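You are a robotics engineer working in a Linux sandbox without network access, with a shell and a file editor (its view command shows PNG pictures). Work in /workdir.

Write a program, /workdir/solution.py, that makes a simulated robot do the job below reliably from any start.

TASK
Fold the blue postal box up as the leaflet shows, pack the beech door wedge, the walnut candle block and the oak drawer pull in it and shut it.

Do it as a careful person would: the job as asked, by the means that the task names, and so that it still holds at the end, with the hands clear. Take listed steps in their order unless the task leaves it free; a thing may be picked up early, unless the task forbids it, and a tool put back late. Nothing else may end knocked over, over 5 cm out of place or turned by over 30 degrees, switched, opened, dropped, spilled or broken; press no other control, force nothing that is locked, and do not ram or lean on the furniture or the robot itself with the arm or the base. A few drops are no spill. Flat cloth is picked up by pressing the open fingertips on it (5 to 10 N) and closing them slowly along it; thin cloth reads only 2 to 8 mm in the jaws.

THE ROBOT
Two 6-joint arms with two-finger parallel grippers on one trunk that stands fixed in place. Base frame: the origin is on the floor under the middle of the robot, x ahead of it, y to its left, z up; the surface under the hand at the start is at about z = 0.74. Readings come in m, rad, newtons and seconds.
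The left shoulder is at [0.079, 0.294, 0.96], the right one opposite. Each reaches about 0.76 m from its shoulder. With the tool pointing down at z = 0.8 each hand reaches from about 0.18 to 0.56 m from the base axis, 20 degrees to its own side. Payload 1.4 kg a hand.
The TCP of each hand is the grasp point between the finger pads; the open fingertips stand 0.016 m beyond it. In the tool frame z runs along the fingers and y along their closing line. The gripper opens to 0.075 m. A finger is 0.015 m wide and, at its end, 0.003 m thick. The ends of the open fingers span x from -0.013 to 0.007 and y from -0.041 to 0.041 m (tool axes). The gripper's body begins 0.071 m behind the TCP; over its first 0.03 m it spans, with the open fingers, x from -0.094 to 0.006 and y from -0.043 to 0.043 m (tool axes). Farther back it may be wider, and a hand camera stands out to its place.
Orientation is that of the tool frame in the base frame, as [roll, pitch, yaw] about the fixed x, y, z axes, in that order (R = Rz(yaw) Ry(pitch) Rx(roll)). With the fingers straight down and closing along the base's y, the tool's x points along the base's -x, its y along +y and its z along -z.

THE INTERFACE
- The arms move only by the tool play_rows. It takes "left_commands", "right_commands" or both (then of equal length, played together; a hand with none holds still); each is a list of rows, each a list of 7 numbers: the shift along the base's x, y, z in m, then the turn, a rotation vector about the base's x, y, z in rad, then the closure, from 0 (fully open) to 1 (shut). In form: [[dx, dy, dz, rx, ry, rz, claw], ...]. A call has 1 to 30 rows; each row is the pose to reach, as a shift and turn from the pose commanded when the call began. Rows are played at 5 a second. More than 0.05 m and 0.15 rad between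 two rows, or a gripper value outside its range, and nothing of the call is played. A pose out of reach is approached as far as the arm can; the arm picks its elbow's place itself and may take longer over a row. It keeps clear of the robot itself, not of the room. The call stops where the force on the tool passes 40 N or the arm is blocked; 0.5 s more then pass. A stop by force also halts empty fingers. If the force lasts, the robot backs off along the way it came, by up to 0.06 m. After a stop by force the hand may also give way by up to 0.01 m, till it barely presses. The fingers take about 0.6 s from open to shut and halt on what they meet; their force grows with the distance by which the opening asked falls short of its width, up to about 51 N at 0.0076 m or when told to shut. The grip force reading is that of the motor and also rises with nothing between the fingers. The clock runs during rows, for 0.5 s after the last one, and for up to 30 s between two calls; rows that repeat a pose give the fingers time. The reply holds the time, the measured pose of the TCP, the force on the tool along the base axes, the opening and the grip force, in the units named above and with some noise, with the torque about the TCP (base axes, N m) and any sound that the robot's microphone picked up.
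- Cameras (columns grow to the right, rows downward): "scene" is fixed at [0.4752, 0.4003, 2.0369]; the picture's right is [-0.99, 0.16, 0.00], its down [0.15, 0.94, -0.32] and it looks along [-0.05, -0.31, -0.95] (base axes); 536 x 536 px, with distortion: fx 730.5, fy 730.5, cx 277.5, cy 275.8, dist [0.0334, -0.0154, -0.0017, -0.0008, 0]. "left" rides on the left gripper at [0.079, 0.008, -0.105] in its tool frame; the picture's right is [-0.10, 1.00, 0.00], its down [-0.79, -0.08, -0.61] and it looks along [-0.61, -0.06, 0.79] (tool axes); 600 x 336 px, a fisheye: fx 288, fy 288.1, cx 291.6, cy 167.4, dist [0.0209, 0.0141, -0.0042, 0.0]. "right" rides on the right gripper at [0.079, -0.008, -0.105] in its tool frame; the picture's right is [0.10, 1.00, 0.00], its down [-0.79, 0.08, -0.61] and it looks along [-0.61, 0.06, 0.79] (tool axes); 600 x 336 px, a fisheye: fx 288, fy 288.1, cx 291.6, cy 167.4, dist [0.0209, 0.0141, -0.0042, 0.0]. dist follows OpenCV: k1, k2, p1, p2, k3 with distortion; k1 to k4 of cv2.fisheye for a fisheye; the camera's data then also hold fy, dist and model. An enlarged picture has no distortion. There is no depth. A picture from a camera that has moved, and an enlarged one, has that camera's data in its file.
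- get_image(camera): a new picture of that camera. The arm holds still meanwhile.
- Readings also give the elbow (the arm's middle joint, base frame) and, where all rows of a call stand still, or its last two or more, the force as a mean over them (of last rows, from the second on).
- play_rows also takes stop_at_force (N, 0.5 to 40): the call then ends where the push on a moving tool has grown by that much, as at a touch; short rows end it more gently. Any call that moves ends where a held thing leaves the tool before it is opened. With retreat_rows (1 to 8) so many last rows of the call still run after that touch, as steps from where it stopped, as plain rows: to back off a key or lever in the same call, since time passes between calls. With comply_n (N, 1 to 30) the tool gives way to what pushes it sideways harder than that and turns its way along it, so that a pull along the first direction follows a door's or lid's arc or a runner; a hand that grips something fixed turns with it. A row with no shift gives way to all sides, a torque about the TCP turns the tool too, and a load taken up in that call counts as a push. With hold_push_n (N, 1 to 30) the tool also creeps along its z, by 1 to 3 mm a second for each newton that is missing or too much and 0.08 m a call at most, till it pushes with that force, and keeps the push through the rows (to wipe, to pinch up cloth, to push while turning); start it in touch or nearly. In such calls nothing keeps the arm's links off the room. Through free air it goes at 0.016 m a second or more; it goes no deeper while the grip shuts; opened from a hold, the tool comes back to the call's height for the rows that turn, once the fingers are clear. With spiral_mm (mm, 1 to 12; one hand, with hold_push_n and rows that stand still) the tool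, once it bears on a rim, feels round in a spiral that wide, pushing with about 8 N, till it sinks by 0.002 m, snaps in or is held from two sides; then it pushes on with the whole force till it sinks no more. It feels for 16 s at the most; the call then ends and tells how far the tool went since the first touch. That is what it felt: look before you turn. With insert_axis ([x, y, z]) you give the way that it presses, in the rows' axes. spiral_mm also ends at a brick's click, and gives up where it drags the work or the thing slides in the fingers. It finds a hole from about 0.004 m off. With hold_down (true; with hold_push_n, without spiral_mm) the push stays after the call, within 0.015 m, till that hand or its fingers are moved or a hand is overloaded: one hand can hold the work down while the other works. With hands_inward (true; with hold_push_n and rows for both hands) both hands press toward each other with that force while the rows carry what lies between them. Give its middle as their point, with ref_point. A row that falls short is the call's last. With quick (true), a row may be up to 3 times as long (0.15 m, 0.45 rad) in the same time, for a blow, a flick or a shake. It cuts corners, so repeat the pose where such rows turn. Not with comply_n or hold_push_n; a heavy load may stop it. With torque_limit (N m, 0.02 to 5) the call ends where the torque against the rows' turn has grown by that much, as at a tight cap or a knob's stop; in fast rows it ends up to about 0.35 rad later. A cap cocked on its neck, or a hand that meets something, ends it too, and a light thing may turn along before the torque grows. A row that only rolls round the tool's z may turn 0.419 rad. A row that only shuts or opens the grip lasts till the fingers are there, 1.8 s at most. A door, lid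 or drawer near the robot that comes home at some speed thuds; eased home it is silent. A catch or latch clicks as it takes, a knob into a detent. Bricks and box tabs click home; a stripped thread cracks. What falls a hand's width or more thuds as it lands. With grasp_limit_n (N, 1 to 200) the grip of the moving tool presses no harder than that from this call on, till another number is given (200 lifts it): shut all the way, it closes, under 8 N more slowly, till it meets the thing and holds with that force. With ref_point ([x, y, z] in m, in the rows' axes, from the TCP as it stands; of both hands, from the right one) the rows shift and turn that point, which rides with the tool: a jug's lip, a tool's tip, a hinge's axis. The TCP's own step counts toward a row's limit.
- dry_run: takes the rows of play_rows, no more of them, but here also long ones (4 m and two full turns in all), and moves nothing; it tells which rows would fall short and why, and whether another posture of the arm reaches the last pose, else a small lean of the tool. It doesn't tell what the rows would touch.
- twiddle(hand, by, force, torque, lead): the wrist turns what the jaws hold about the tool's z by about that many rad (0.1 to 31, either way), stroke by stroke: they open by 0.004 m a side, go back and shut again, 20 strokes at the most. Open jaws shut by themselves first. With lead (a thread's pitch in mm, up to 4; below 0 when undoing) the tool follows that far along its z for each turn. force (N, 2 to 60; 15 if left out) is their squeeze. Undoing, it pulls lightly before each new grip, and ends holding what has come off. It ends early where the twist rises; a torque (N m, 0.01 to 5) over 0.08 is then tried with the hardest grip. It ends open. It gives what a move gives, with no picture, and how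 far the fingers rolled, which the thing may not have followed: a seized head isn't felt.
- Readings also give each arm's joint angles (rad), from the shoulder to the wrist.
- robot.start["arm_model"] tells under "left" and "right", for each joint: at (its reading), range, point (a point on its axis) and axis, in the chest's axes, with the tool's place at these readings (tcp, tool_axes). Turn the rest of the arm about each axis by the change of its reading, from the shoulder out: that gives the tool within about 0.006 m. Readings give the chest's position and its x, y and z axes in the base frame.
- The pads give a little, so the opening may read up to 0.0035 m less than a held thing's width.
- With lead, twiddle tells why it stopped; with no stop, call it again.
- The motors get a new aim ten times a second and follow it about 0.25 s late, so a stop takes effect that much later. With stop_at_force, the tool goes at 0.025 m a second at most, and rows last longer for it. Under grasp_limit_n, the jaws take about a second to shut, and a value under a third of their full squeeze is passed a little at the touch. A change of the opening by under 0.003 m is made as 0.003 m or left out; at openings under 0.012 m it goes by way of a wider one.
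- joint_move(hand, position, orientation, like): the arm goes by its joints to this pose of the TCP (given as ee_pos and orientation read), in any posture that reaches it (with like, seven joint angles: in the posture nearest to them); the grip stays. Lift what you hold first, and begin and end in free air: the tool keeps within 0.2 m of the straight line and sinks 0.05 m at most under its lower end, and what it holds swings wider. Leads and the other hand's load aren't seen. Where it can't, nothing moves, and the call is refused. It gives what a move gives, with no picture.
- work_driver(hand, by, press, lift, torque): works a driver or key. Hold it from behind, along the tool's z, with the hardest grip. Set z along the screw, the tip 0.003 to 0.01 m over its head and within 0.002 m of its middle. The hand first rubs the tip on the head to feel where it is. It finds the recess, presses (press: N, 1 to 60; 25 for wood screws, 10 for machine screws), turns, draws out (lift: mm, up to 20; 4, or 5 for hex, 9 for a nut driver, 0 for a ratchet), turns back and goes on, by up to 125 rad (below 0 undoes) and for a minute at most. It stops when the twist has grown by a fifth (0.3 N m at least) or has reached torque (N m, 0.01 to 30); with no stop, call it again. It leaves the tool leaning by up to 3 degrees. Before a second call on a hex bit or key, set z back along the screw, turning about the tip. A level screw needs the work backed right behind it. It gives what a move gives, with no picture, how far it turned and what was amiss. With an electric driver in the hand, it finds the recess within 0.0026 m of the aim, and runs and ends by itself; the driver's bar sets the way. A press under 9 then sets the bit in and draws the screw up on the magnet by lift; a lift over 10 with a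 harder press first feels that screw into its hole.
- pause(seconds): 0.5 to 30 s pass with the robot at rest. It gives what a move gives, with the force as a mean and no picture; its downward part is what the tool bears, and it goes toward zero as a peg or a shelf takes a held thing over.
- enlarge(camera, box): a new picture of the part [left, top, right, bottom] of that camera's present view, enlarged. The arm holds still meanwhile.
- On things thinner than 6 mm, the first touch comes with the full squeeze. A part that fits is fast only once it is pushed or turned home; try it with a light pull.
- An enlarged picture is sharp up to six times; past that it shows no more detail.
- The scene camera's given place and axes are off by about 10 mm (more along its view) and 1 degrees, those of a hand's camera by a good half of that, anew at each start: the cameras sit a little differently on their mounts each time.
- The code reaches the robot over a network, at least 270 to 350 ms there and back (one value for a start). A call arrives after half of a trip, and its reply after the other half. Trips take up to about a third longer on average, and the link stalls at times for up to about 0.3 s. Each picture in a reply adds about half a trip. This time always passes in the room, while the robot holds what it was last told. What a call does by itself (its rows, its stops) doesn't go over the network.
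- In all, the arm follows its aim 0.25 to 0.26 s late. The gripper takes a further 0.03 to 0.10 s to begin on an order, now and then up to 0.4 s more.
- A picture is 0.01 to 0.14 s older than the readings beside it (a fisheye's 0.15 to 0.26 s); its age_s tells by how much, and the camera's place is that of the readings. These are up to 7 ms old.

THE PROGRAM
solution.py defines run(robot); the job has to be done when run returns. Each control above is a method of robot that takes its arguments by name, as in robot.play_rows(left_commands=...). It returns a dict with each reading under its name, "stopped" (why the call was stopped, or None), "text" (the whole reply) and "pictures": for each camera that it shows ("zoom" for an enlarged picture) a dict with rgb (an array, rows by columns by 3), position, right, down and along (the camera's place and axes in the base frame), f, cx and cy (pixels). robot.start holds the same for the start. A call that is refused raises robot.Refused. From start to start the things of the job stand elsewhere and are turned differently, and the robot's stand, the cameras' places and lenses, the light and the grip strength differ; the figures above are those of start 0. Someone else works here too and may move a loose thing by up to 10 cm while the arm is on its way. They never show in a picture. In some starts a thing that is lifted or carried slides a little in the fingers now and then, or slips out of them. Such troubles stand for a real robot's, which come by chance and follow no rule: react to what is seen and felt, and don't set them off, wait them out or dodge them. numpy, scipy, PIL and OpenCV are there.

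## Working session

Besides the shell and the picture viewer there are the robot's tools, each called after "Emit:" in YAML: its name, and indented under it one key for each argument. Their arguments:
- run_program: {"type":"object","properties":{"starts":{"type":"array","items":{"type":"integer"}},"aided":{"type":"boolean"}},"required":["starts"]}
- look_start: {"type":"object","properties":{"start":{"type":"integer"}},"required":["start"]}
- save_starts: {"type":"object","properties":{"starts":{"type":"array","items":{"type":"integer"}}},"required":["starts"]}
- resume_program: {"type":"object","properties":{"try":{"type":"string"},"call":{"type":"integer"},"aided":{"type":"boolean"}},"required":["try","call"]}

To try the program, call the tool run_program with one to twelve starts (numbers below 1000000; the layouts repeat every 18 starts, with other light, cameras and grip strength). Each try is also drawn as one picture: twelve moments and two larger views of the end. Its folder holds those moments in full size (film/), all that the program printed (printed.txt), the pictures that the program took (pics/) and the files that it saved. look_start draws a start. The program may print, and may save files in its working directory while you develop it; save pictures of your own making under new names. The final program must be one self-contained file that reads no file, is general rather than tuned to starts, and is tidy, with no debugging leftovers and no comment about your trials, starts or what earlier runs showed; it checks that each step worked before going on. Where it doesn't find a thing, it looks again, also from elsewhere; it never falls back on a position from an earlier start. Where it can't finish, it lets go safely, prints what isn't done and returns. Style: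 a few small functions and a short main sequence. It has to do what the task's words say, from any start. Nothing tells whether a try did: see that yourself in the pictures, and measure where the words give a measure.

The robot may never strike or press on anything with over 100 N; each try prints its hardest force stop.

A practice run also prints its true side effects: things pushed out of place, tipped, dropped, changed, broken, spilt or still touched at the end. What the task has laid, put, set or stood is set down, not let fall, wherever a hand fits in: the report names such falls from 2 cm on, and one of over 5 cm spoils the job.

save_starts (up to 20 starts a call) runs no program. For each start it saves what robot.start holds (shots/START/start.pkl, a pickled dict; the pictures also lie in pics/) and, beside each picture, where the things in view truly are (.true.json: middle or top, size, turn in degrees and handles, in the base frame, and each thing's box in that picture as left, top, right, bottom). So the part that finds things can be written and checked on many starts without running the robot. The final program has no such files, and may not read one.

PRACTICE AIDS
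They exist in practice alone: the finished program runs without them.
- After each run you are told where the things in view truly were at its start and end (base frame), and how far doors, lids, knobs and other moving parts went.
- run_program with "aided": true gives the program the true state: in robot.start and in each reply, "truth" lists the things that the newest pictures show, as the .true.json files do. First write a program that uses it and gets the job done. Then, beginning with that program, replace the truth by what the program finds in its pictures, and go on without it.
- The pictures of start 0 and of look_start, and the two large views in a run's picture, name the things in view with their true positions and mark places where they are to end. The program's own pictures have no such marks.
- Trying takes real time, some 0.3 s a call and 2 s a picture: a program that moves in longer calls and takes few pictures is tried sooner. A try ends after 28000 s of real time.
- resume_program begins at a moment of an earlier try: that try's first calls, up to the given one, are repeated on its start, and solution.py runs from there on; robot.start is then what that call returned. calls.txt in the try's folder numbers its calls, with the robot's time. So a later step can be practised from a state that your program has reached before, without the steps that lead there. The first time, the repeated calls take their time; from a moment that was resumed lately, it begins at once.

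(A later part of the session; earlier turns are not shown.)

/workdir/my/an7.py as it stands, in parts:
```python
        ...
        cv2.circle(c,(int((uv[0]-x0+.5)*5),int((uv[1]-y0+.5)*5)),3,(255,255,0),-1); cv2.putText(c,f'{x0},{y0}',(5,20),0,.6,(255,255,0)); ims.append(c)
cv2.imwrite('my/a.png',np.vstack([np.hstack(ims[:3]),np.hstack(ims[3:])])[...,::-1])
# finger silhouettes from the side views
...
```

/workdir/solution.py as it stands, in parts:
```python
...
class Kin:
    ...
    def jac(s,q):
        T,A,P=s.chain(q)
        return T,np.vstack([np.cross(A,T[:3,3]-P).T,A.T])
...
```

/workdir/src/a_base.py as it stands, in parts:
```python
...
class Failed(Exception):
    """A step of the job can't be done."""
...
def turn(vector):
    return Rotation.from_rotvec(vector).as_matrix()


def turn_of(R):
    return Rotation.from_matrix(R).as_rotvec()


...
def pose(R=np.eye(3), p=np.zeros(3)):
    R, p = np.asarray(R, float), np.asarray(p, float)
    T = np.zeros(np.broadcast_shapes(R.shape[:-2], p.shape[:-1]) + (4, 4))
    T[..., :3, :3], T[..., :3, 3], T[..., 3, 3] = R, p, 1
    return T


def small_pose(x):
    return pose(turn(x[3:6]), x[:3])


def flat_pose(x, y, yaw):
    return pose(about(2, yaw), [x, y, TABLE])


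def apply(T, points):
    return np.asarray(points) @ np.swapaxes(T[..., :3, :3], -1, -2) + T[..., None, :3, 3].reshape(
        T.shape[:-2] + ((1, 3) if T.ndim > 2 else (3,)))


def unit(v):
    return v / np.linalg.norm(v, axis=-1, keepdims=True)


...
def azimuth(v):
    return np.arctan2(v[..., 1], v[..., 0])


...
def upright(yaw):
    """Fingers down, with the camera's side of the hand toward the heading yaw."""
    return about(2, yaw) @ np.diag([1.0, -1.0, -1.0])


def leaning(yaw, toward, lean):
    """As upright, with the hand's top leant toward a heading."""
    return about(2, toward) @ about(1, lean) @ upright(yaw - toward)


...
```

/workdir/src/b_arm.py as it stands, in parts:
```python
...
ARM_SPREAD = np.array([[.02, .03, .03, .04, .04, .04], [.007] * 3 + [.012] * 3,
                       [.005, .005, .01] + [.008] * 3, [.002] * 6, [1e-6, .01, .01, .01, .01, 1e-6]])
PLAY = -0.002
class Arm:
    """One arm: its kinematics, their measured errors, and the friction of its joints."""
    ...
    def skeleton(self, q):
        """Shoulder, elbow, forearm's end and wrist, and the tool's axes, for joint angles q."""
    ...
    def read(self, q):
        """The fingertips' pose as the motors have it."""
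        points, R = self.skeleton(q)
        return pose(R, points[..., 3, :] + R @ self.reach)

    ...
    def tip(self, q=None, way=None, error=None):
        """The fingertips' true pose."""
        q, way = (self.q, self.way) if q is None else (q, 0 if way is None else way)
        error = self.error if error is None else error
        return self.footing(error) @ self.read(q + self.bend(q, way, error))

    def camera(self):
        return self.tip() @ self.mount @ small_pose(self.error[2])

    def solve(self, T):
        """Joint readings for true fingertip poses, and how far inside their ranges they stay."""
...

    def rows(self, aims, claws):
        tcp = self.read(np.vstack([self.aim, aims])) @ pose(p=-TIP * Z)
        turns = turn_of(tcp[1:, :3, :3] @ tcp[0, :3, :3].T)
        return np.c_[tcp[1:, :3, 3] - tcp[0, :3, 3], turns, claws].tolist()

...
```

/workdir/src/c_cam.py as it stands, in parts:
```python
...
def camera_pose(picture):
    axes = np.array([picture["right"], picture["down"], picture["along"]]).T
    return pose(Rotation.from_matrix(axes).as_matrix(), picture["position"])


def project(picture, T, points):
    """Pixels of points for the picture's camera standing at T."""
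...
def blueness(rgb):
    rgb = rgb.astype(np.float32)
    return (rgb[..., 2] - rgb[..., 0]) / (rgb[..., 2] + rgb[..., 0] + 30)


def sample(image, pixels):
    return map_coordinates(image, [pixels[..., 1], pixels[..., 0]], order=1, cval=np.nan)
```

```bash
cd /workdir; cat > src/d_box.py <<'E'


# ---------------------------------------------------------------- the box

def mirrored(half):
    return half + [(-u, v) for u, v in half[::-1]]


def box_panels():
    """Name: (parent, a point of the crease, outward direction, outline), flat, from the floor's middle.

    u runs across the blank and v toward the lid; the figures are in mm."""
    panels = {
        "floor": (None, (0, 0), (0, 1), mirrored([(86.5, -81.5), (86.5, 81.5)])),
        "front": ("floor", (0, -81.5), (0, -1), mirrored([(88, -132.3), (88, -81.5)])),
        "rim": ("front", (0, -132.3), (0, -1), mirrored([(84, -139.2), (84, -132.3)])),
        "inner": ("rim", (0, -139.2), (0, -1), mirrored([(80.9, -188.3), (83.7, -139.2)])),
        "back": ("floor", (0, 81.5), (0, 1), mirrored([(86.4, 81.5), (86.4, 132.5)])),
        "lid": ("back", (0, 132.5), (0, 1), mirrored([(82.5, 132.5), (82.5, 285.3)])),
        "flap": ("lid", (0, 285.3), (0, 1), mirrored([(77, 285.3), (65.5, 327.5)]))}
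    ear = [(89.8, 78.5), (135.6, 78.5), (135.6, 118), (125.9, 137.3), (89.8, 137.3)]
    wing = [(82, 138.4), (89.5, 139.7), (98.5, 145.6), (106.5, 154), (116, 168.6), (124.6, 185.6),
            (124.6, 261.7), (82, 278)]
    for s, tag in ((1, "+"), (-1, "-")):
        wall = [(86.5, -78.5), (137.4, -78.5), (137.4, 78.5), (86.5, 78.5)]
        panels["side" + tag] = ("floor", (86.5 * s, 0), (s, 0), [(u * s, v) for u, v in wall][::s])
        panels["wing" + tag] = ("lid", (82 * s, 0), (s, 0), [(u * s, v) for u, v in wing][::s])
        for e, end in ((1, "back ear"), (-1, "front ear")):
            panels[end + tag] = ("side" + tag, (0, 78.5 * e), (0, e), [(u * s, v * e) for u, v in ear][::s * e])
    return {name: (parent, np.r_[np.array(at) / 1e3, CARD / 2], np.r_[out, 0.0], np.array(outline) / 1e3)
            for name, (parent, at, out, outline) in panels.items()}


PANELS = box_panels()


class Box:
    """Where the box stands and how far each crease is folded."""

    def __init__(self, T, angles=None):
        self.T, self.angles = T, dict.fromkeys(PANELS, 0.0) | (angles or {})

    def frame(self, name):
        """Takes points of the flat blank's panel to where they are now."""
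        parent, at, out, _ = PANELS[name]
        if parent is None:
            return self.T
        R = turn(np.cross(out, Z) * self.angles[name])
        return self.frame(parent) @ pose(R, at - R @ at)

    def folded(self, **angles):
        return Box(self.T, self.angles | angles)


def rim_points(step=0.004):
    """Points on the flat blank's outer edge and the outward direction at each."""
    points, normals = [], []
    for *_, outline in PANELS.values():
        for a, b in zip(outline, np.roll(outline, -1, 0)):
            n = int((np.linalg.norm(b - a) - 0.004) / step)
            along = unit(b - a)
            out = np.array([along[1], -along[0]])
            for p in (a + b) / 2 + np.outer(np.arange(n) - (n - 1) / 2, along * step):
                tab = p[1] < -0.188 and 0.028 < abs(p[0]) < 0.067
                if not tab and not on_blank(p + 0.006 * out):
                    points.append(np.r_[p, CARD])
                    normals.append(np.r_[out, 0])
    return np.array(points), np.array(normals)


def on_blank(p):
    return any(cv2.pointPolygonTest(np.float32(panel[3]), tuple(p), False) >= 0 for panel in PANELS.values())


RIM, RIM_OUT = rim_points()
E
cat > src/e_see.py <<'E'


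# ---------------------------------------------------------------- seeing the blank

def blue_edges(picture, T, points, along, outward, reach):
    """Looks across model edges for the step from blue to not blue: found?, its pixel, the edge's normal."""
    if "blue" not in picture:
        rgb = cv2.GaussianBlur(picture["rgb"].astype(np.float32), (0, 0), 0.7)
        picture["blue"] = rgb[..., 2] - rgb[..., 0], blueness(rgb)
    at = project(picture, T, points)
    normal = unit((project(picture, T, points + 1e-3 * along) - at)[:, ::-1] * [1, -1] + 1e-9)
    normal *= np.sign(((project(picture, T, points + 1e-3 * outward) - at) * normal).sum(1))[:, None]
    steps = np.arange(-reach - 4, reach + 4.01, 0.5)
    level, hue = (sample(image, at[:, None] + normal[:, None] * steps[:, None]) for image in picture["blue"])
    fall = np.where((hue[:, 2:-14] > 0.12) & (hue[:, 14:-2] < -0.04), level[:, 6:-10] - level[:, 10:-6], 0)
    best = np.clip(fall.argmax(1), 1, fall.shape[1] - 2)
    a, b, c = (fall[np.arange(len(best)), best + d] for d in (-1, 0, 1))
    offset = steps[8:-8][best] + 0.25 * (a - c) / np.minimum(a - 2 * b + c, -1e-6)
    return (b > 8) & (a > 0) & (c > 0) & (b >= a) & (b >= c), at + normal * offset[:, None], normal


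def sight_blank(picture, guess, reaches=(30, 20, 10, 5, 3, 2)):
    """The camera's pose over the flat blank, and the root of its certainty; None if it doesn't fit."""
    x, spread = np.zeros(6), np.r_[[0.02] * 3, [0.1] * 3]
    for reach in reaches:
        found, pixels, normal = blue_edges(picture, guess @ small_pose(x), RIM, np.cross(Z, RIM_OUT), RIM_OUT, reach)
        if found.sum() < 40:
            return None

        def misfit(x):
            off = project(picture, guess @ small_pose(x), RIM[found]) - pixels[found]
            return np.r_[(off * normal[found]).sum(1), x / spread * reach / 5]
        fit = least_squares(misfit, x, loss="cauchy", f_scale=reach / 5, x_scale=spread, max_nfev=15)
        x = fit.x
    if np.median(np.abs(fit.fun[:-6])) > 0.4:
        return None
    doubt = inv(fit.jac.T @ fit.jac) * 0.6 ** 2 + np.diag(np.r_[[0.0005] * 3, [0.002] * 3] ** 2)
    return guess @ small_pose(x), np.linalg.cholesky(inv(doubt)).T


def fingertip_pixels(arm, pictures):
    """The open fingers' ends, which stay put while the blue card moves behind them."""
    hue = np.percentile([blueness(p["rgb"]) for p in pictures], 75, axis=0).astype(np.float32)
    level = np.percentile([p["rgb"][..., 2] - p["rgb"][..., 0].astype(float) for p in pictures], 75, axis=0)
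    ends = []
    for x, y in project(pictures[0], arm.mount, FINGER_ENDS).astype(int):
        window = np.s_[y - 30:y + 40, x - 35:x + 35]
        patch = cv2.resize(level[window], None, fx=4, fy=4, interpolation=cv2.INTER_CUBIC)
        dark = np.uint8(patch < np.median(level[window][hue[window] > 0.12]) / 2)
        _, labels, stats, _ = cv2.connectedComponentsWithStats(dark)
        rows, columns = np.nonzero(labels == 1 + stats[1:, 4].argmax())
        top = rows < rows.min() + 6
        ends.append([x - 35 + (columns[top].mean() + 0.5) / 4 - 0.5, y - 30 + rows.min() / 4 - 0.5])
    return np.array(ends)


FINGER_ENDS = np.array([[0.0055, -0.0385, 0], [0.0055, 0.0385, 0]])


def fit_arms(sights, ends, blank):
    """Sets the arms' errors so that all their views of the blank agree; gives the blank's pose."""
    arms = list(ends)

    def misfit(x):
        seen_from = inv(flat_pose(*x[:3]))
        out = [x[3:], (x[:3] - blank) / [0.02, 0.02, 0.05]]
        for arm, error in zip(arms, x[3:].reshape(-1, 5, 6) * ARM_SPREAD):
            q, way, seen, root = (np.array(column) for column in zip(*sights[arm]))
            mount = arm.mount @ small_pose(error[2])
            off = inv(seen) @ seen_from @ arm.tip(q, way, error) @ mount
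            out.append((root @ np.c_[off[:, :3, 3], turn_of(off[:, :3, :3])][..., None]).ravel())
            picture, pixels = ends[arm]
            out.append((project(picture, mount, FINGER_ENDS) - pixels).ravel() / 0.4)
        return np.concatenate(out)
    fit = least_squares(misfit, np.r_[blank, np.zeros(30 * len(arms))], loss="soft_l1", f_scale=2.5, max_nfev=25,
                        x_scale=np.r_[0.01, 0.01, 0.02, np.ones(30 * len(arms))])
    for arm, error in zip(arms, fit.x[3:].reshape(-1, 5, 6) * ARM_SPREAD):
        arm.error = error
    log("fit", fit.cost, len(fit.fun), fit.x[:3], [a.error * 1e3 for a in arms])
    return fit.x[:3]
E
cat > src/f_move.py <<'E'


# ---------------------------------------------------------------- moving

def between(A, B, fractions):
    s = np.asarray(fractions)[:, None]
    return pose(turn(s * turn_of(B[:3, :3] @ A[:3, :3].T)) @ A[:3, :3], A[:3, 3] + s * (B[:3, 3] - A[:3, 3]))


def timed(poses, speed):
    """Poses a row apart along a way through the given ones, slowing down toward its end."""
    lengths = [max(np.linalg.norm(B[:3, 3] - A[:3, 3]) / speed, np.linalg.norm(turn_of(B[:3, :3] @ A[:3, :3].T))
                   / min(0.55, 8 * speed), 1e-6) for A, B in zip(poses, poses[1:])]
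    marks = np.r_[0, np.cumsum(lengths)]
    steps = np.r_[np.ones(int(np.ceil(marks[-1] * 5 - 0.4))), 0.4]
    times = np.cumsum(steps) / steps.sum() * marks[-1]
    legs = np.clip(np.searchsorted(marks, times) - 1, 0, len(lengths) - 1)
    return np.array([between(poses[k], poses[k + 1], [(t - marks[k]) / lengths[k]])[0] for k, t in zip(legs, times)])


class Hands:
    """Both arms, moved in true coordinates."""

    def __init__(self, robot):
        self.robot = robot
        self.arms = self.left, self.right = Arm(robot.start, "left"), Arm(robot.start, "right")
        self.heard = ""

    def take(self, reply):
        for arm in self.arms:
            arm.take(reply)
        return reply

    def play(self, paths, claws=None, **options):
        """Plays joint paths, a row for each entry, for one arm or both."""
        count = max(len(path) for path in paths.values())
        plans = {}
        for arm, path in paths.items():
            aims = arm.aims(np.asarray(path)[np.minimum(np.arange(count), len(path) - 1)])
            plans[arm] = np.c_[aims, np.broadcast_to((claws or {}).get(arm, arm.claw), count)]
        plans = spaced(plans)
        for first in range(0, len(next(iter(plans.values()))), 30):
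            part = {arm: plan[first:first + 30] for arm, plan in plans.items()}
            rows = {arm.side + "_commands": arm.rows(plan[:, :6], plan[:, 6]) for arm, plan in part.items()}
            reply = self.take(self.robot.play_rows(**rows, **options))
            for arm, plan in part.items():
                arm.aim, arm.claw = plan[-1, :6], plan[-1, 6]
            if reply["stopped"]:
                log("STOPPED", reply["text"])
                break
        return reply

    def line(self, arm, poses, speed=0.12, claw=None, rest=1, **options):
        """Takes the fingertips along straight lines through poses."""
        path, margin = arm.solve(timed([arm.tip(), *poses], speed))
        if margin[-1] < -0.02:
            raise Failed("a hand can't reach")
        path = np.vstack([path] + [path[-1]] * rest)
        return self.play({arm: path}, None if claw is None else {arm: claw}, **options)

    def swing(self, goals, claws=None):
        """Takes arms through free air by their joints."""
        paths = {}
        for arm, q in goals.items():
            ways = arm.q + np.outer(np.linspace(0, 1, 60), q - arm.q)
            T = arm.read(ways)
            seconds = max(np.linalg.norm(np.diff(T[:, :3, 3], axis=0), axis=1).sum() / 0.19, np.linalg.norm(
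                turn_of(T[1:, :3, :3] @ np.swapaxes(T[:-1, :3, :3], 1, 2)), axis=1).sum() / 0.62)
            steps = np.r_[0.6, np.ones(int(seconds * 5)), 0.5, 0.2, 0]
            paths[arm] = arm.q + np.outer(np.cumsum(steps) / steps.sum(), q - arm.q)
        reply = self.play(paths, claws)
        for arm, path in paths.items():
            arm.learn(np.abs(path[-1] - path[0]) > 0.06)
        return reply

    def settle(self, arm, T, within=0.001, tries=3):
        """Corrects the hand's place in free air till it is within so much of the pose."""
        for _ in range(tries):
            if np.linalg.norm(arm.tip()[:3, 3] - T[:3, 3]) < within:
                break
            arm.learn(np.abs(arm.aim - arm.q) > 0.004)
            self.play({arm: [arm.solve(T)[0]] * 2})

    def picture(self, arm):
        return self.robot.get_image(camera=arm.side)["pictures"][arm.side]


def spaced(plans):
    """Puts rows in between wherever a step would be too long for the robot."""
    plans = {arm: np.vstack([np.r_[arm.aim, arm.claw], plan]) for arm, plan in plans.items()}
    need = 0
    for arm, plan in plans.items():
        T = arm.read(plan[:, :6]) @ pose(p=-TIP * Z)
        need = np.maximum.reduce([need + 0 * plan[1:, 0], np.linalg.norm(np.diff(T[:, :3, 3], axis=0), axis=1) / 0.047,
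                                  np.linalg.norm(turn_of(T[1:, :3, :3] @ np.swapaxes(T[:-1, :3, :3], 1, 2)), axis=1) / 0.144])
    at = np.concatenate([k + np.arange(1, n + 1) / n for k, n in enumerate(need.astype(int) + 1)])
    return {arm: np.array([np.interp(at, np.arange(len(plan)), column) for column in plan.T]).T
            for arm, plan in plans.items()}
E
python3 - <<'E'
s=open('/workdir/src/b_arm.py').read()
s=s.replace('''    def rows(self''','''    def learn(self, moved):
        """Notes how far the joints that have just moved freely stay behind their aims."""
        behind = self.aim - self.q
        for row, way in enumerate((-1, 1)):
            fresh = moved & (self.way == way) & (behind * way > 0) & (np.abs(behind) < 0.07)
            self.lag[row] += np.where(fresh, 0.5 * (behind - self.lag[row]), 0)

    def rows(self''')
open('/workdir/src/b_arm.py','w').write(s)
E
cat > src/dev.py <<'E'


# ---------------------------------------------------------------- DEV
import pickle, time, os, traceback
np.set_printoptions(precision=3, suppress=True, linewidth=220)
_LOG = []
_DEV = dict(calls=0, t=0.0, truth={}, last=None)
def log(*a):
    line = f"[{_DEV['calls']} {_DEV['t']:.0f}s] " + " ".join(f"{x:.3f}" if isinstance(x, float) else str(x) for x in a)
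    with open("log.txt", "a") as f: f.write(line + "\n")
_NAMES = {'right side':'side+','left side':'side-','right front ear':'front ear+','left front ear':'front ear-','right back ear':'back ear+','left back ear':'back ear-',
 'front wall':'front','wall top':'rim','inner wall':'inner','back wall':'back','lid':'lid','lid flap':'flap','right lid wing':'wing+','left lid wing':'wing-'}
class Spy:
    def __init__(s, robot):
        s.r = robot; s.start = robot.start; s.Refused = robot.Refused; s.note(robot.start)
    def note(s, r):
        _DEV['t'] = r.get('t', _DEV['t']); _DEV['last'] = r
        _DEV['seen'] = set()
        for t in r.get('truth') or []:
            n = t['name'].replace('blue postal box ', ''); n = _NAMES.get(n, n); _DEV['truth'][n] = t; _DEV['seen'].add(n)
    def __getattr__(s, n):
        def f(**k):
            r = getattr(s.r, n)(**k); _DEV['calls'] += 1; s.note(r)
            ex = [l for l in r['text'].split('\n') if not l.startswith(('left', 'right', 't:', 'taken', 'chest')) or 'short' in l]
            if ex and n != 'enlarge': log('TEXT', ex)
            return r
        return f
def tr(*names):
    T = _DEV['truth']; b = T.get('blue postal box')
    if not b: return ''
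    return f"box {b['centre']} yaw {b['yaw']} tilt {b['tilt']} " + " ".join(f"{n}={T[n]['now']:.0f}{'' if n in _DEV['seen'] else '?'}" for n in (names or PANELS) if n in T and 'now' in T[n] and (names or abs(T[n]['now']) > 0.5))
def true_box():
    T = _DEV['truth']; b = T['blue postal box']
    return Box(flat_pose(*b['centre'][:2], rad(b['yaw'])), {n: rad(T[n]['now']) for n in PANELS if n in T})
def save(name, *objs):
    hands = objs[0]; r = hands.robot; hands.robot = None
    pickle.dump((_DEV, objs), open(f"ck_{name}.pkl", "wb")); hands.robot = r
    log("CHECKPOINT", name, "call", _DEV['calls'])
def load(path, robot):
    class U(pickle.Unpickler):
        def find_class(s, m, n):
            return globals()[n] if n in globals() and isinstance(globals()[n], type) and not m.startswith(('numpy', 'scipy')) else super().find_class(m, n)
    d, objs = U(open(path, "rb")).load(); _DEV.update(d); objs[0].robot = Spy(robot)
    return objs
def publish():
    import sys, types
    m = types.ModuleType(Arm.__module__); m.__dict__.update(globals()); sys.modules[Arm.__module__] = m
def snap(hands, box=(0, 0, 536, 536)):
    return hands.robot.enlarge(camera='scene', box=list(box))['pictures']['zoom']
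def run(robot):
    publish()
    try:
        main(robot)
    except Exception:
        log(traceback.format_exc()); print(traceback.format_exc()[-600:])
E
cat > build.sh <<'E'
#!/bin/bash
# usage: build.sh experiment.py
cd /workdir; cat src/[a-z]_*.py src/dev.py $1 > solution.py; python3 -c "
import runpy; runpy.run_path('solution.py')"
E
chmod +x build.sh
cat > my/e2.py <<'E'
def main(robot):
    H=Hands(Spy(robot)); box=true_box(); rng=np.random.default_rng(1)
    sights={};ends={}
    park=lambda a:a.solve(pose(upright(np.pi-a.sign*-0.7),[.22,-a.sign*.5,.95]))[0]
    H.swing({H.left:park(H.left)})
    for arm in (H.right,H.left):
        sights[arm]=[];pics=[]
        out=azimuth(box.T[:3,3]-arm.foot)
        for du,dv,z,yaw,tw,ln in [(0,0,.12,0,0,.3),(0,.03,.07,1.2,1.5,.4),(0.03,-.02,.06,.6,np.pi,.7),(0,-.02,.1,-.3,-1.5,.4),(-.03,0,.07,-1.2,np.pi,.3),(0,0,.14,-.6,0,0)]:
            T=pose(leaning(out+np.pi+yaw,out+tw,ln if tw else 0),apply(box.T,[du,dv,z]))
            q,m=arm.solve(T); log('margin',m,q)
            if m<0: continue
            H.swing({arm:q}); log('err',(arm.tip()-T)[:3,3]*1e3,'behind',(arm.aim-arm.q)*1e3)
            p=H.picture(arm); pics.append(p)
            s=sight_blank(p,inv(box.T)@arm.camera())
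            if s: sights[arm].append((arm.q,arm.way,*s))
            else: log('no sight')
        ends[arm]=(pics[0],fingertip_pixels(arm,pics)); log(ends[arm][1],arm.lag*1e3)
        H.swing({arm:arm.solve(pose(p=[0,0,.08])@arm.tip())[0]})
        H.swing({arm:park(arm)},{arm:1})
    b=fit_arms(sights,ends,np.r_[box.T[:2,3],azimuth(box.T[:3,0])])
    box=Box(flat_pose(*b))
    save('cal',H,box)
    # touch tests
    for arm in (H.right,H.left):
        out=azimuth(box.T[:3,3]-arm.foot)
        R=upright(out+np.pi)
        H.swing({arm:arm.solve(pose(R,apply(box.T,[0,0,.1])))[0]})
        T=pose(R,apply(box.T,[0,0,.012])); H.line(arm,[T]); log('line err',(arm.tip()-T)[:3,3]*1e3)
        for k in range(2):
            H.settle(arm,T,.0003,1); log('settle err',(arm.tip()-T)[:3,3]*1e3)
        for z in (.008,.004,.001,-.002,-.006,-.010):
            T=pose(R,apply(box.T,[0,0,z])); H.play({arm:[arm.solve(T)[0]]*2}); log('z',z,apply(inv(box.T),arm.tip()[:3,3])*1e3,arm.force,(arm.aim-arm.q)*1e3)
        H.take(H.robot.pause(seconds=2)); log('pause',apply(inv(box.T),arm.tip()[:3,3])*1e3,arm.force,(arm.aim-arm.q)*1e3,tr())
        H.line(arm,[pose(R,apply(box.T,[0,0,.12]))])
        H.swing({arm:park(arm)})
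    save('touched',H,box)
E
./build.sh my/e2.py
```

```text
(no output)
```

Emit:
run_program:
  starts: [6]
  aided: true

```text
start 6: the program ran to its end; ended at 123 s after 55 calls; force stops 0; side effects: none; picture: runs/006_start6/film.png
truly, at the start (base frame, m): blue postal box middle [0.357, -0.019, 0.741], turned 153.0 degrees; beech door wedge middle [0.608, 0.043, 0.754], turned 100.0 degrees; blue postal box inside top [0.356, -0.02, 0.743], turned 153.0 degrees; walnut candle block middle [0.675, -0.045, 0.754], turned 155.0 degrees; oak drawer pull middle [0.562, 0.226, 0.754], turned 47.0 degrees; blue postal box right front ear middle [0.305, 0.128, 0.741], turned to -0.0 degrees (shut 90.0, open 0.0); blue postal box front wall middle [0.405, 0.077, 0.741], turned to -0.0 degrees (shut 90.0, open 0.0); blue postal box wall top middle [0.418, 0.103, 0.741], turned to -0.0 degrees (shut 90.0, open 0.0); blue postal box right side middle [0.256, 0.032, 0.741], turned to 0.0 degrees (shut 90.0, open 0.0); blue postal box inner wall middle [0.431, 0.128, 0.741], turned to -0.0 degrees (shut 90.0, open 0.0); blue postal box back wall middle [0.308, -0.115, 0.741], turned to -0.0 degrees (shut 90.0, open 0.0); blue postal box lid middle [0.262, -0.206, 0.741], turned to 0.0 degrees (shut 90.0, open 0.0); blue postal box left back ear middle [0.409, -0.165, 0.741], turned to 0.0 degrees (shut 90.0, open 0.0); blue postal box left lid wing middle [0.352, -0.254, 0.741], turned to 0.0 degrees (shut 90.0, open 0.0); blue postal box right back ear middle [0.209, -0.064, 0.741], turned to 0.0 degrees (shut 90.0, open 0.0); blue postal box right lid wing middle [0.17, -0.163, 0.741], turned to 0.0 degrees (shut 90.0, open 0.0)
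truly, at the end (base frame, m): blue postal box middle [0.357, -0.018, 0.741], turned 153.0 degrees; beech door wedge middle [0.608, 0.043, 0.754], turned 100.0 degrees; blue postal box inside top [0.357, -0.02, 0.743], turned 153.0 degrees; walnut candle block middle [0.675, -0.045, 0.754], turned 155.0 degrees; oak drawer pull middle [0.562, 0.226, 0.754], turned 47.0 degrees; blue postal box lid flap middle [0.219, -0.292, 0.741], turned to 0.0 degrees (shut 90.0, open 0.0); blue postal box left lid wing middle [0.352, -0.254, 0.742], turned to 0.0 degrees (shut 90.0, open 0.0); blue postal box lid middle [0.263, -0.205, 0.742], turned to -0.0 degrees (shut 90.0, open 0.0); box leaflet middle [0.547, -0.325, 0.873], turned -130.0 degrees; blue postal box right lid wing middle [0.171, -0.162, 0.742], turned to 0.0 degrees (shut 90.0, open 0.0); blue postal box left back ear middle [0.409, -0.164, 0.742], turned to 0.0 degrees (shut 90.0, open 0.0); blue postal box right front ear middle [0.306, 0.128, 0.742], turned to -0.0 degrees (shut 90.0, open 0.0)
truly, parts that move: blue postal box right front ear turns from 90 (shut) to 0 (open) degrees: -0 at the start, -0 to -0 on the way, -0 at the end; blue postal box front wall turns from 90 (shut) to 0 (open) degrees: -0 at the start, -0 to -0 on the way, 0 at the end; blue postal box wall top turns from 90 (shut) to 0 (open) degrees: -0 at the start, -0 to -0 on the way, -0 at the end; blue postal box right side turns from 90 (shut) to 0 (open) degrees: 0 at the start, 0 to 0 on the way, 0 at the end; blue postal box inner wall turns from 90 (shut) to 0 (open) degrees: -0 at the start, -0 to -0 on the way, -0 at the end; blue postal box back wall turns from 90 (shut) to 0 (open) degrees: -0 at the start, -0 to -0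 on the way, 0 at the end; blue postal box lid turns from 90 (shut) to 0 (open) degrees: 0 at the start, 0 to 0 on the way, -0 at the end; blue postal box left back ear turns from 90 (shut) to 0 (open) degrees: 0 at the start, 0 to 0 on the way, 0 at the end
```

```bash
cd /workdir; cat $(ls -d runs/* | tail -1)/log.txt
```

```text
[1 4s] margin 0.341 [ 0.758  0.765  1.181  1.195  1.571 -0.   ]
[2 6s] err [-0.108 -1.717  1.255] behind [ 10.682  25.121 -19.634 -12.894  11.796 -11.032]
[3 6s] margin 0.565 [ 0.998  0.75   1.55   0.971  1.951 -0.935]
[4 11s] err [-1.883 -1.105 -2.84 ] behind [  9.63  -33.494  14.522 -15.071  18.551 -14.151]
[5 11s] margin 0.785 [ 0.938  0.371  2.27  -0.191  1.687 -0.461]
[6 15s] err [-1.106 -0.323 -1.148] behind [ -8.889 -29.564  19.318 -25.109  -9.359  15.597]
[7 15s] margin 0.244 [0.599 0.97  0.976 1.292 1.182 0.123]
[8 19s] err [0.844 0.152 1.307] behind [ -9.774  26.85  -16.916  13.701 -17.844  11.427]
[9 19s] margin 1.032 [0.577 0.511 1.844 0.491 1.518 1.028]
[10 23s] err [ 0.25  -1.132 -1.869] behind [ -7.438 -32.461  16.401 -17.443  13.063  16.238]
[11 23s] margin 0.292 [0.702 0.722 1.175 1.244 1.571 0.544]
[12 26s] err [ 0.456 -0.62  -0.402] behind [  8.406  25.511 -19.527  15.048   6.966 -15.628]
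[13 26s] [[195.362 130.75 ]
 [358.895 144.25 ]] [[ -8.887 -30.371 -18.197 -18.438 -14.262 -14.23 ]
 [  8.946  24.983  16.72   13.949  14.17   14.425]]
[15 33s] margin 0.232 [0.821 0.905 0.932 1.304 1.571 0.   ]
[16 38s] err [0.228 1.464 1.429] behind [  9.461  27.052 -22.72   14.261  10.796  19.039]
[17 38s] margin 0.393 [0.651 0.98  1.119 1.143 1.183 1.01 ]
[18 43s] err [0.374 0.593 1.007] behind [ -8.548  26.349  15.275 -15.848 -16.007  16.457]
[19 43s] margin 0.694 [ 0.715  0.313  2.36  -0.229  1.502  0.518]
[20 47s] err [-1.288  0.936 -1.602] behind [  8.534 -25.321  19.501 -27.55   12.188 -16.853]
[21 47s] margin 0.260 [ 0.955  0.963  0.988  1.276  1.962 -0.15 ]
[22 51s] err [ 0.411 -0.703 -0.005] behind [  9.254  29.48  -24.946  20.828  14.139 -16.374]
[23 51s] margin 0.928 [ 0.893  0.643  1.625  0.573  1.592 -1.131]
[24 55s] err [-0.563  0.204 -4.353] behind [ -9.174 -36.297  21.812 -21.759 -13.941 -18.633]
[25 55s] margin 0.187 [ 0.874  0.863  0.93   1.349  1.571 -0.547]
[26 58s] err [-0.355 -0.008 -0.518] behind [ -7.633  29.831 -28.118  20.725  -9.176  20.547]
[27 58s] [[225.336 144.   ]
 [368.64  132.   ]] [[ -8.614 -30.043 -24.885 -21.491 -13.972 -17.539]
 [  8.943  28.458  19.628  18.569  13.117  18.268]]
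[29 67s] fit 28.783 143 [ 0.349 -0.021  2.672] [array([[  6.031,   4.08 ,  19.638,  21.742,  35.168, -56.501],
       [ -0.838,   1.657,  -1.198,  -1.324, -17.706,   2.16 ],
       [  7.591,  -1.794,   8.849,  -3.376,   4.564,   0.551],
       [ -0.881,   0.094,   0.788,   1.045,   0.076,   1.154],
       [ -0.   ,  -2.081,  -3.193,  11.225,   5.599,  -0.   ]]), array([[ -0.871,   3.74 ,  22.208,  25.459, -18.828, -18.042],
       [  1.809,  -1.432,   1.663,   4.425, -14.26 ,   0.316],
       [ -4.493,   0.46 , -10.453,  -2.968,   5.364,   4.921],
       [ -0.382,  -0.469,   0.374,   1.144,   0.274,   1.028],
       [  0.   ,   1.7  ,  -3.608,   6.461,   2.201,  -0.   ]])]
[29 67s] CHECKPOINT cal call 29
[31 74s] line err [-1.654 -1.326 -2.142]
[32 76s] settle err [-1.669 -1.431 -0.993]
[33 77s] settle err [ 2.945  3.789 -0.495]
[34 78s] z 0.008 [0.997 0.091 6.385] [ 4.2  5.6 -1.6] [-10.171 -28.667  10.194  -8.9    -8.916  -9.47 ]
[35 80s] z 0.004 [ 1.401 -0.291  5.292] [0.1 0.  4.5] [  5.65   29.209   8.983 -12.661  16.786   8.471]
[36 81s] z 0.001 [ 0.207 -0.818  5.57 ] [-7.8 -5.9  3.7] [ -9.963  27.268  -9.75  -33.654  14.785 -12.262]
[37 82s] z -0.002 [ 0.257 -1.893  5.136] [3.6 3.7 8.4] [  5.828  31.406  30.678 -39.58   14.783 -10.173]
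[38 83s] z -0.006 [-0.2   -1.737  5.142] [1.  4.1 9.7] [ -9.755  39.713  32.815 -50.043  14.782  12.768]
[39 85s] z -0.010 [ 0.185 -2.404  5.049] [ 2.7  1.6 11. ] [  6.066  48.158  34.692 -58.384  14.781  10.887]
[40 88s] pause [ 0.185 -2.404  5.049] [ 3.   1.2 10.7] [  6.066  48.158  34.692 -58.384  14.781  10.887] box [0.357, -0.018, 0.741] yaw 153.0 tilt 0 
[44 102s] line err [-2.38   2.143 -2.302]
[45 104s] settle err [-3.78   6.309 -0.958]
[46 105s] settle err [0.226 0.115 0.352]
[47 106s] z 0.008 [1.391 0.914 6.93 ] [0.1 0.1 2.5] [  5.807  24.348  14.826 -16.772  14.2   -13.544]
[48 108s] z 0.004 [ 0.964 -0.506  5.571] [-2.4  2.4  4.5] [ -8.703  29.674  15.742 -23.03   10.199  14.037]
[49 109s] z 0.001 [1.119 0.655 5.112] [0.1 1.1 6.6] [  6.008  33.271  19.736 -30.633 -12.635 -16.343]
[50 110s] z -0.002 [ 1.429 -0.5    4.754] [-3.6  2.3  6.6] [ -8.531  38.955  19.566 -38.159  12.198 -14.257]
[51 111s] z -0.006 [1.151 0.735 5.112] [0.2 0.9 8.8] [  6.208  46.667  23.75  -48.071  12.197  16.324]
[52 113s] z -0.010 [ 1.224 -0.324  4.708] [-3.   1.5 10.4] [ -8.301  54.529  23.644 -56.843  12.197  16.439]
[53 116s] pause [ 1.224 -0.324  4.708] [-2.1  1.1 11.2] [ -8.301  54.529  23.644 -56.843  12.197  16.439] box [0.357, -0.018, 0.741] yaw 153.0 tilt 0 
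[55 123s] CHECKPOINT touched call 55
```

```bash
cd /workdir; python3 - <<'E'
s=open('src/f_move.py').read()
a=s.index('        for _ in range(tries):'); b=s.index('    def picture')
s=s[:a]+'''        for _ in range(tries):
            if np.linalg.norm(arm.tip()[:3, 3] - T[:3, 3]) < within:
                break
            self.send({arm: np.tile(np.r_[arm.nudged(arm.solve(T)[0]), arm.claw], (2, 1))})

'''+s[b:]
s=s.replace('''        plans = spaced(plans)
''','''        return self.send(plans, **options)

    def send(self, plans, **options):
        plans = spaced(plans)
''')
open('src/f_move.py','w').write(s)
s=open('src/b_arm.py').read()
s=s.replace('''    def learn(self''','''    def nudged(self, q):
        """Aims for a small correction of an arm that stands free."""
        short = q - (self.error[3] + PLAY) * self.way - self.q
        way = np.where(np.abs(short) > 0.0025, np.sign(short), 0)
        back = self.q + 0.5 * short + 0.85 * np.where(way > 0, self.lag[1], self.lag[0])
        aim = np.where(way == 0, self.aim, np.where(way == self.way, self.aim + 0.9 * short, back))
        self.way = np.where(way == 0, self.way, way)
        return aim

    def learn(self''')
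s=s.replace("self.lag[row] += np.where(fresh, 0.5 * (behind - self.lag[row]), 0)","self.lag[row, :3] += np.where(fresh, 0.35 * (behind - self.lag[row]), 0)[:3]")
open('src/b_arm.py','w').write(s)
E
cat > my/x.py <<'E'
def rel(box,arm): return np.round(apply(inv(box.T),arm.tip()[:3,3])*1e3,1)
def st(tag,H,box,arm,*names): log(tag,rel(box,arm),'F',arm.force,'e',np.round((arm.aim-arm.q)*1e3),tr(*names))
def fixtip(H):
    for a in H.arms:
        a.reach=a.reach+[0,0,.002]; a.mount=pose(p=[0,0,-.002])@a.mount
        a.lag[:,3:]=[[-.012],[.012]]
def fk(box,R,p): return pose(R,apply(box.T,np.array(p)))
E
cat > my/e3.py <<'E'
def main(robot):
    H,box=load('/workdir/runs/006_start6/ck_touched.pkl',robot); fixtip(H)
    L,R=H.arms; yaw=azimuth(box.T[:3,0])
    Rh=leaning(rad(43+180),rad(-80),rad(20)); Rw=leaning(yaw-np.pi/2,yaw,rad(18))
    if L.solve(fk(box,Rw,[.14,-.02,0]))[1]<0: Rw=leaning(yaw+np.pi/2,yaw,rad(18))
    log(R.solve(fk(box,Rh,[-.03,.03,0])),L.solve(fk(box,Rw,[.14,-.02,0])))
    H.swing({R:R.solve(fk(box,Rh,[-.03,.03,.07]))[0],L:L.solve(fk(box,Rw,[.143,-.02,.07]))[0]},{R:1,L:1})
    H.line(R,[fk(box,Rh,[-.03,.03,-.015])],.06); st('hold',H,box,R)
    T=fk(box,Rw,[.144,-.02,.008]); H.line(L,[T],.06,rest=2); st('above',H,box,L); H.settle(L,T); st('settled',H,box,L)
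    H.line(L,[fk(box,Rw,[.144,-.02,-.003])],.03); st('down',H,box,L,'side+')
    snap(H,(290,250,450,410)); 
    save('atedge',H,box)
    arc=lambda a,r:fk(box,Rw,[.0865+r*np.cos(rad(a)),-.02,.0015+r*np.sin(rad(a))])
    H.line(L,[fk(box,Rw,[.128,-.02,-.003])],.03); st('preload',H,box,L,'side+')
    for a in (0,10,20,30,45):
        H.line(L,[arc(a,.042)],.03); st(f'arc {a}',H,box,L,'side+')
    snap(H,(290,250,450,410))
    H.line(L,[arc(40,.07)],.05); st('off',H,box,L,'side+')
    H.take(H.robot.pause(seconds=2)); st('off2',H,box,L,'side+')
    snap(H,(290,250,450,410))
    save('lifted',H,box)
E
cat my/x.py my/e3.py > my/tmp.py; ./build.sh my/tmp.py
```

```text
(no output)
```

Emit:
resume_program:
  try: "006_start6"
  call: 55
  aided: true

```text
start 6: the program ran to its end; ended at 136 s after 7 calls; force stops 0; side effects: post box is still touched; picture: runs/007_start6/film.png
truly, at the start (base frame, m): blue postal box middle [0.357, -0.019, 0.741], turned 153.0 degrees; beech door wedge middle [0.608, 0.043, 0.754], turned 100.0 degrees; blue postal box inside top [0.356, -0.02, 0.743], turned 153.0 degrees; walnut candle block middle [0.675, -0.045, 0.754], turned 155.0 degrees; oak drawer pull middle [0.562, 0.226, 0.754], turned 47.0 degrees; blue postal box right front ear middle [0.305, 0.128, 0.741], turned to -0.0 degrees (shut 90.0, open 0.0); blue postal box front wall middle [0.405, 0.077, 0.741], turned to -0.0 degrees (shut 90.0, open 0.0); blue postal box wall top middle [0.418, 0.103, 0.741], turned to -0.0 degrees (shut 90.0, open 0.0); blue postal box right side middle [0.256, 0.032, 0.741], turned to 0.0 degrees (shut 90.0, open 0.0); blue postal box inner wall middle [0.431, 0.128, 0.741], turned to -0.0 degrees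 (shut 90.0, open 0.0); blue postal box back wall middle [0.308, -0.115, 0.741], turned to -0.0 degrees (shut 90.0, open 0.0); blue postal box lid middle [0.262, -0.206, 0.741], turned to 0.0 degrees (shut 90.0, open 0.0); blue postal box left back ear middle [0.409, -0.165, 0.741], turned to 0.0 degrees (shut 90.0, open 0.0); blue postal box left lid wing middle [0.352, -0.254, 0.741], turned to 0.0 degrees (shut 90.0, open 0.0); blue postal box right back ear middle [0.209, -0.064, 0.741], turned to 0.0 degrees (shut 90.0, open 0.0); blue postal box right lid wing middle [0.17, -0.163, 0.741], turned to 0.0 degrees (shut 90.0, open 0.0)
truly, at the end (base frame, m): blue postal box middle [0.357, -0.018, 0.741], turned 153.0 degrees; beech door wedge middle [0.608, 0.043, 0.754], turned 100.0 degrees; blue postal box inside top [0.357, -0.02, 0.743], turned 153.0 degrees; walnut candle block middle [0.675, -0.045, 0.754], turned 155.0 degrees; oak drawer pull middle [0.562, 0.226, 0.754], turned 47.0 degrees; blue postal box back wall middle [0.309, -0.114, 0.741], turned to 0.0 degrees (shut 90.0, open 0.0); blue postal box left side middle [0.458, -0.069, 0.741], turned to 0.0 degrees (shut 90.0, open 0.0); blue postal box right side middle [0.257, 0.032, 0.742], turned to 0.0 degrees (shut 90.0, open 0.0); blue postal box left back ear middle [0.409, -0.164, 0.741], turned to 0.0 degrees (shut 90.0, open 0.0); blue postal box right front ear middle [0.306, 0.128, 0.742], turned to -0.0 degrees (shut 90.0, open 0.0); blue postal box front wall middle [0.406, 0.078, 0.742], turned to -0.0 degrees (shut 90.0, open 0.0); blue postal box right back ear middle [0.209, -0.063, 0.741], turned to 0.0 degrees (shut 90.0, open 0.0); blue postal box left front ear middle [0.506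, 0.027, 0.742], turned to -0.0 degrees (shut 90.0, open 0.0); blue postal box lid middle [0.263, -0.205, 0.742], turned to -0.0 degrees (shut 90.0, open 0.0); blue postal box wall top middle [0.419, 0.103, 0.742], turned to -0.0 degrees (shut 90.0, open 0.0); blue postal box left lid wing middle [0.352, -0.254, 0.741], turned to 0.0 degrees (shut 90.0, open 0.0)
truly, parts that move: blue postal box right front ear turns from 90 (shut) to 0 (open) degrees: -0 at the start, -0 to -0 on the way, -0 at the end; blue postal box front wall turns from 90 (shut) to 0 (open) degrees: -0 at the start, -0 to -0 on the way, -0 at the end; blue postal box wall top turns from 90 (shut) to 0 (open) degrees: -0 at the start, -0 to -0 on the way, -0 at the end; blue postal box right side turns from 90 (shut) to 0 (open) degrees: 0 at the start, 0 to 0 on the way, 0 at the end; blue postal box inner wall turns from 90 (shut) to 0 (open) degrees: -0 at the start, -0 to -0 on the way, -0 at the end; blue postal box back wall turns from 90 (shut) to 0 (open) degrees: -0 at the start, -0 to -0 on the way, 0 at the end; blue postal box lid turns from 90 (shut) to 0 (open) degrees: 0 at the start, 0 to 0 on the way, -0 at the end; blue postal box left back ear turns from 90 (shut) to 0 (open) degrees: 0 at the start, 0 to 0 on the way, 0 at the end
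in play
    return self.send(plans, **options)
           ~~~~~~~~~^^^^^^^^^^^^^^^^^^
  File "solution.py", line 449, in send
    reply = self.take(self.robot.play_rows(**rows, **options))
                      ~~~~~~~~~~~~~~~~~~~~^^^^^^^^^^^^^^^^^^^
  File "solution.py", line 524, in f
    r = getattr(s.r, n)(**k); _DEV['calls'] += 1; s.note(r)
           ~~~~~~~~~~~~^^
Refused: row 4 steps farther than a row can; nothing moved
```

```bash
cd /workdir; d=$(ls -d runs/* | tail -1); echo $d; cat $d/log.txt; cat > my/z.py <<'E'
import cv2,glob,sys,numpy as np
d=sys.argv[1] if len(sys.argv)>1 and sys.argv[1]!='-' else sorted(glob.glob('runs/*'))[-1]
pat=sys.argv[2] if len(sys.argv)>2 else 'zoom'
f=sorted(glob.glob(f'{d}/pics/*{pat}*.png')); f=[x for x in f if '/000_' not in x]
if len(sys.argv)>3: f=eval('f['+sys.argv[3]+']')
W=int(sys.argv[4]) if len(sys.argv)>4 else 400
ims=[cv2.imread(x) for x in f]; ims=[cv2.putText(cv2.resize(i,(W,int(W*i.shape[0]/i.shape[1])),interpolation=cv2.INTER_AREA),x.split('/')[-1][:-4],(4,16),0,.5,(0,255,255)) for i,x in zip(ims,f)]
h=max(i.shape[0] for i in ims); ims=[np.pad(i,((0,h-i.shape[0]),(0,0),(0,0))) for i in ims]
n=min(len(ims),max(1,1600//W)); ims+=[0*ims[0]]*(-len(ims)%n)
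cv2.imwrite('my/a.png',np.vstack([np.hstack(ims[i:i+n]) for i in range(0,len(ims),n)]))
E
python3 my/z.py
```

```text
runs/007_start6
[55 123s] (array([ 0.524,  0.75 ,  1.744,  0.493,  1.197, -0.139]), np.float64(1.0425201199223793)) (array([ 1.194,  0.403,  2.417,  0.031,  1.782, -0.85 ]), np.float64(0.6374516224662807))
[57 130s] hold [-28.1  33.9   2.9] F [-2.5 -4.9 14.9] e [  8.  66.  24. -85.   7.   5.] box [0.357, -0.018, 0.741] yaw 153.0 tilt 0 
[58 132s] TEXT ["left hand out of reach, approached as far as the arm can: row 1 (row 1: the arm would meet the robot's body; short by 0.014 m and 0.017 rad)"]
[58 132s] above [145.6 -24.7  66.3] F [2.1 0.9 3.3] e [  28.  225.   93. -311.   20.   20.] box [0.357, -0.018, 0.741] yaw 153.0 tilt 0 
[59 133s] TEXT ["left hand out of reach, approached as far as the arm can: row 1 (row 1: the arm would meet the robot's body; short by 0.025 m and 0.017 rad)"]
[60 134s] TEXT ["left hand out of reach, approached as far as the arm can: row 1 (row 1: the arm would meet the robot's body; short by 0.043 m and 0.017 rad)"]
[61 135s] TEXT ["left hand out of reach, approached as far as the arm can: row 1 (row 1: the arm would meet the robot's body; short by 0.039 m and 0.017 rad)"]
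[61 135s] settled [146.5 -24.8  65.8] F [0.9 0.4 3.3] e [   69.   767.   295. -1120.    40.    41.] box [0.357, -0.018, 0.741] yaw 153.0 tilt 0 
[61 135s] Traceback (most recent call last):
  File "solution.py", line 554, in run
    main(robot)
    ~~~~^^^^^^^
  File "solution.py", line 573, in main
    H.line(L,[fk(box,Rw,[.144,-.02,-.003])],.03); st('down',H,box,L,'side+')
    ~~~~~~^^^^^^^^^^^^^^^^^^^^^^^^^^^^^^^^^^^^^^
  File "solution.py", line 463, in line
    return self.play({arm: path}, None if claw is None else {arm: claw}, **options)
           ~~~~~~~~~^^^^^^^^^^^^^^^^^^^^^^^^^^^^^^^^^^^^^^^^^^^^^^^^^^^^^^^^^^^^^^^
  File "solution.py", line 442, in play
    return self.send(plans, **options)
           ~~~~~~~~~^^^^^^^^^^^^^^^^^^
  File "solution.py", line 449, in send
    reply = self.take(self.robot.play_rows(**rows, **options))
                      ~~~~~~~~~~~~~~~~~~~~^^^^^^^^^^^^^^^^^^^
  File "solution.py", line 524, in f
    r = getattr(s.r, n)(**k); _DEV['calls'] += 1; s.note(r)
           ~~~~~~~~~~~~^^
Refused: row 4 steps farther than a row can; nothing moved
Traceback (most recent call last):
  File "/workdir/my/z.py", line 8, in <module>
    h=max(i.shape[0] for i in ims); ims=[np.pad(i,((0,h-i.shape[0]),(0,0),(0,0))) for i in ims]
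ValueError: max() iterable argument is empty
```

```bash
cd /workdir; cat > my/an8.py <<'E'
import pickle
for f in ('a_base','b_arm','c_cam'): exec(open(f'src/{f}.py').read())
def log(*a): pass
ims=[]
for i in (15,1,8,7):
    S=pickle.load(open(f'shots/{i}/start.pkl','rb')); p=S['pictures']['scene']; im=cv2.resize(p['rgb'],None,fx=1.5,fy=1.5); im=np.clip(im*1.5,0,255).astype(np.uint8); T=camera_pose(p)
    def line(a,b,c=(0,255,0)):
        P=project(p,T,np.linspace(a,b,20))*1.5; cv2.polylines(im,[P.astype(np.int32)],False,c,1)
    for z in (.893,.843):
        c=[[.11,.38,z],[.11,-.38,z],[-.09,-.38,z],[-.09,.38,z]]
        for k in range(4): line(c[k],c[k-1])
    for s in ('left','right'):
        a=Arm(S,s); P,R=a.skeleton(a.q)
        for k in range(3): line(P[k],P[k+1],(255,0,0))
        line(P[3],P[3]+R[:,2]*.1,(255,255,0))
    ims.append(im)
cv2.imwrite('my/a.png',np.vstack([np.hstack(ims[:2]),np.hstack(ims[2:])])[...,::-1])
E
python3 my/an8.py
```

```text
(no output)
```

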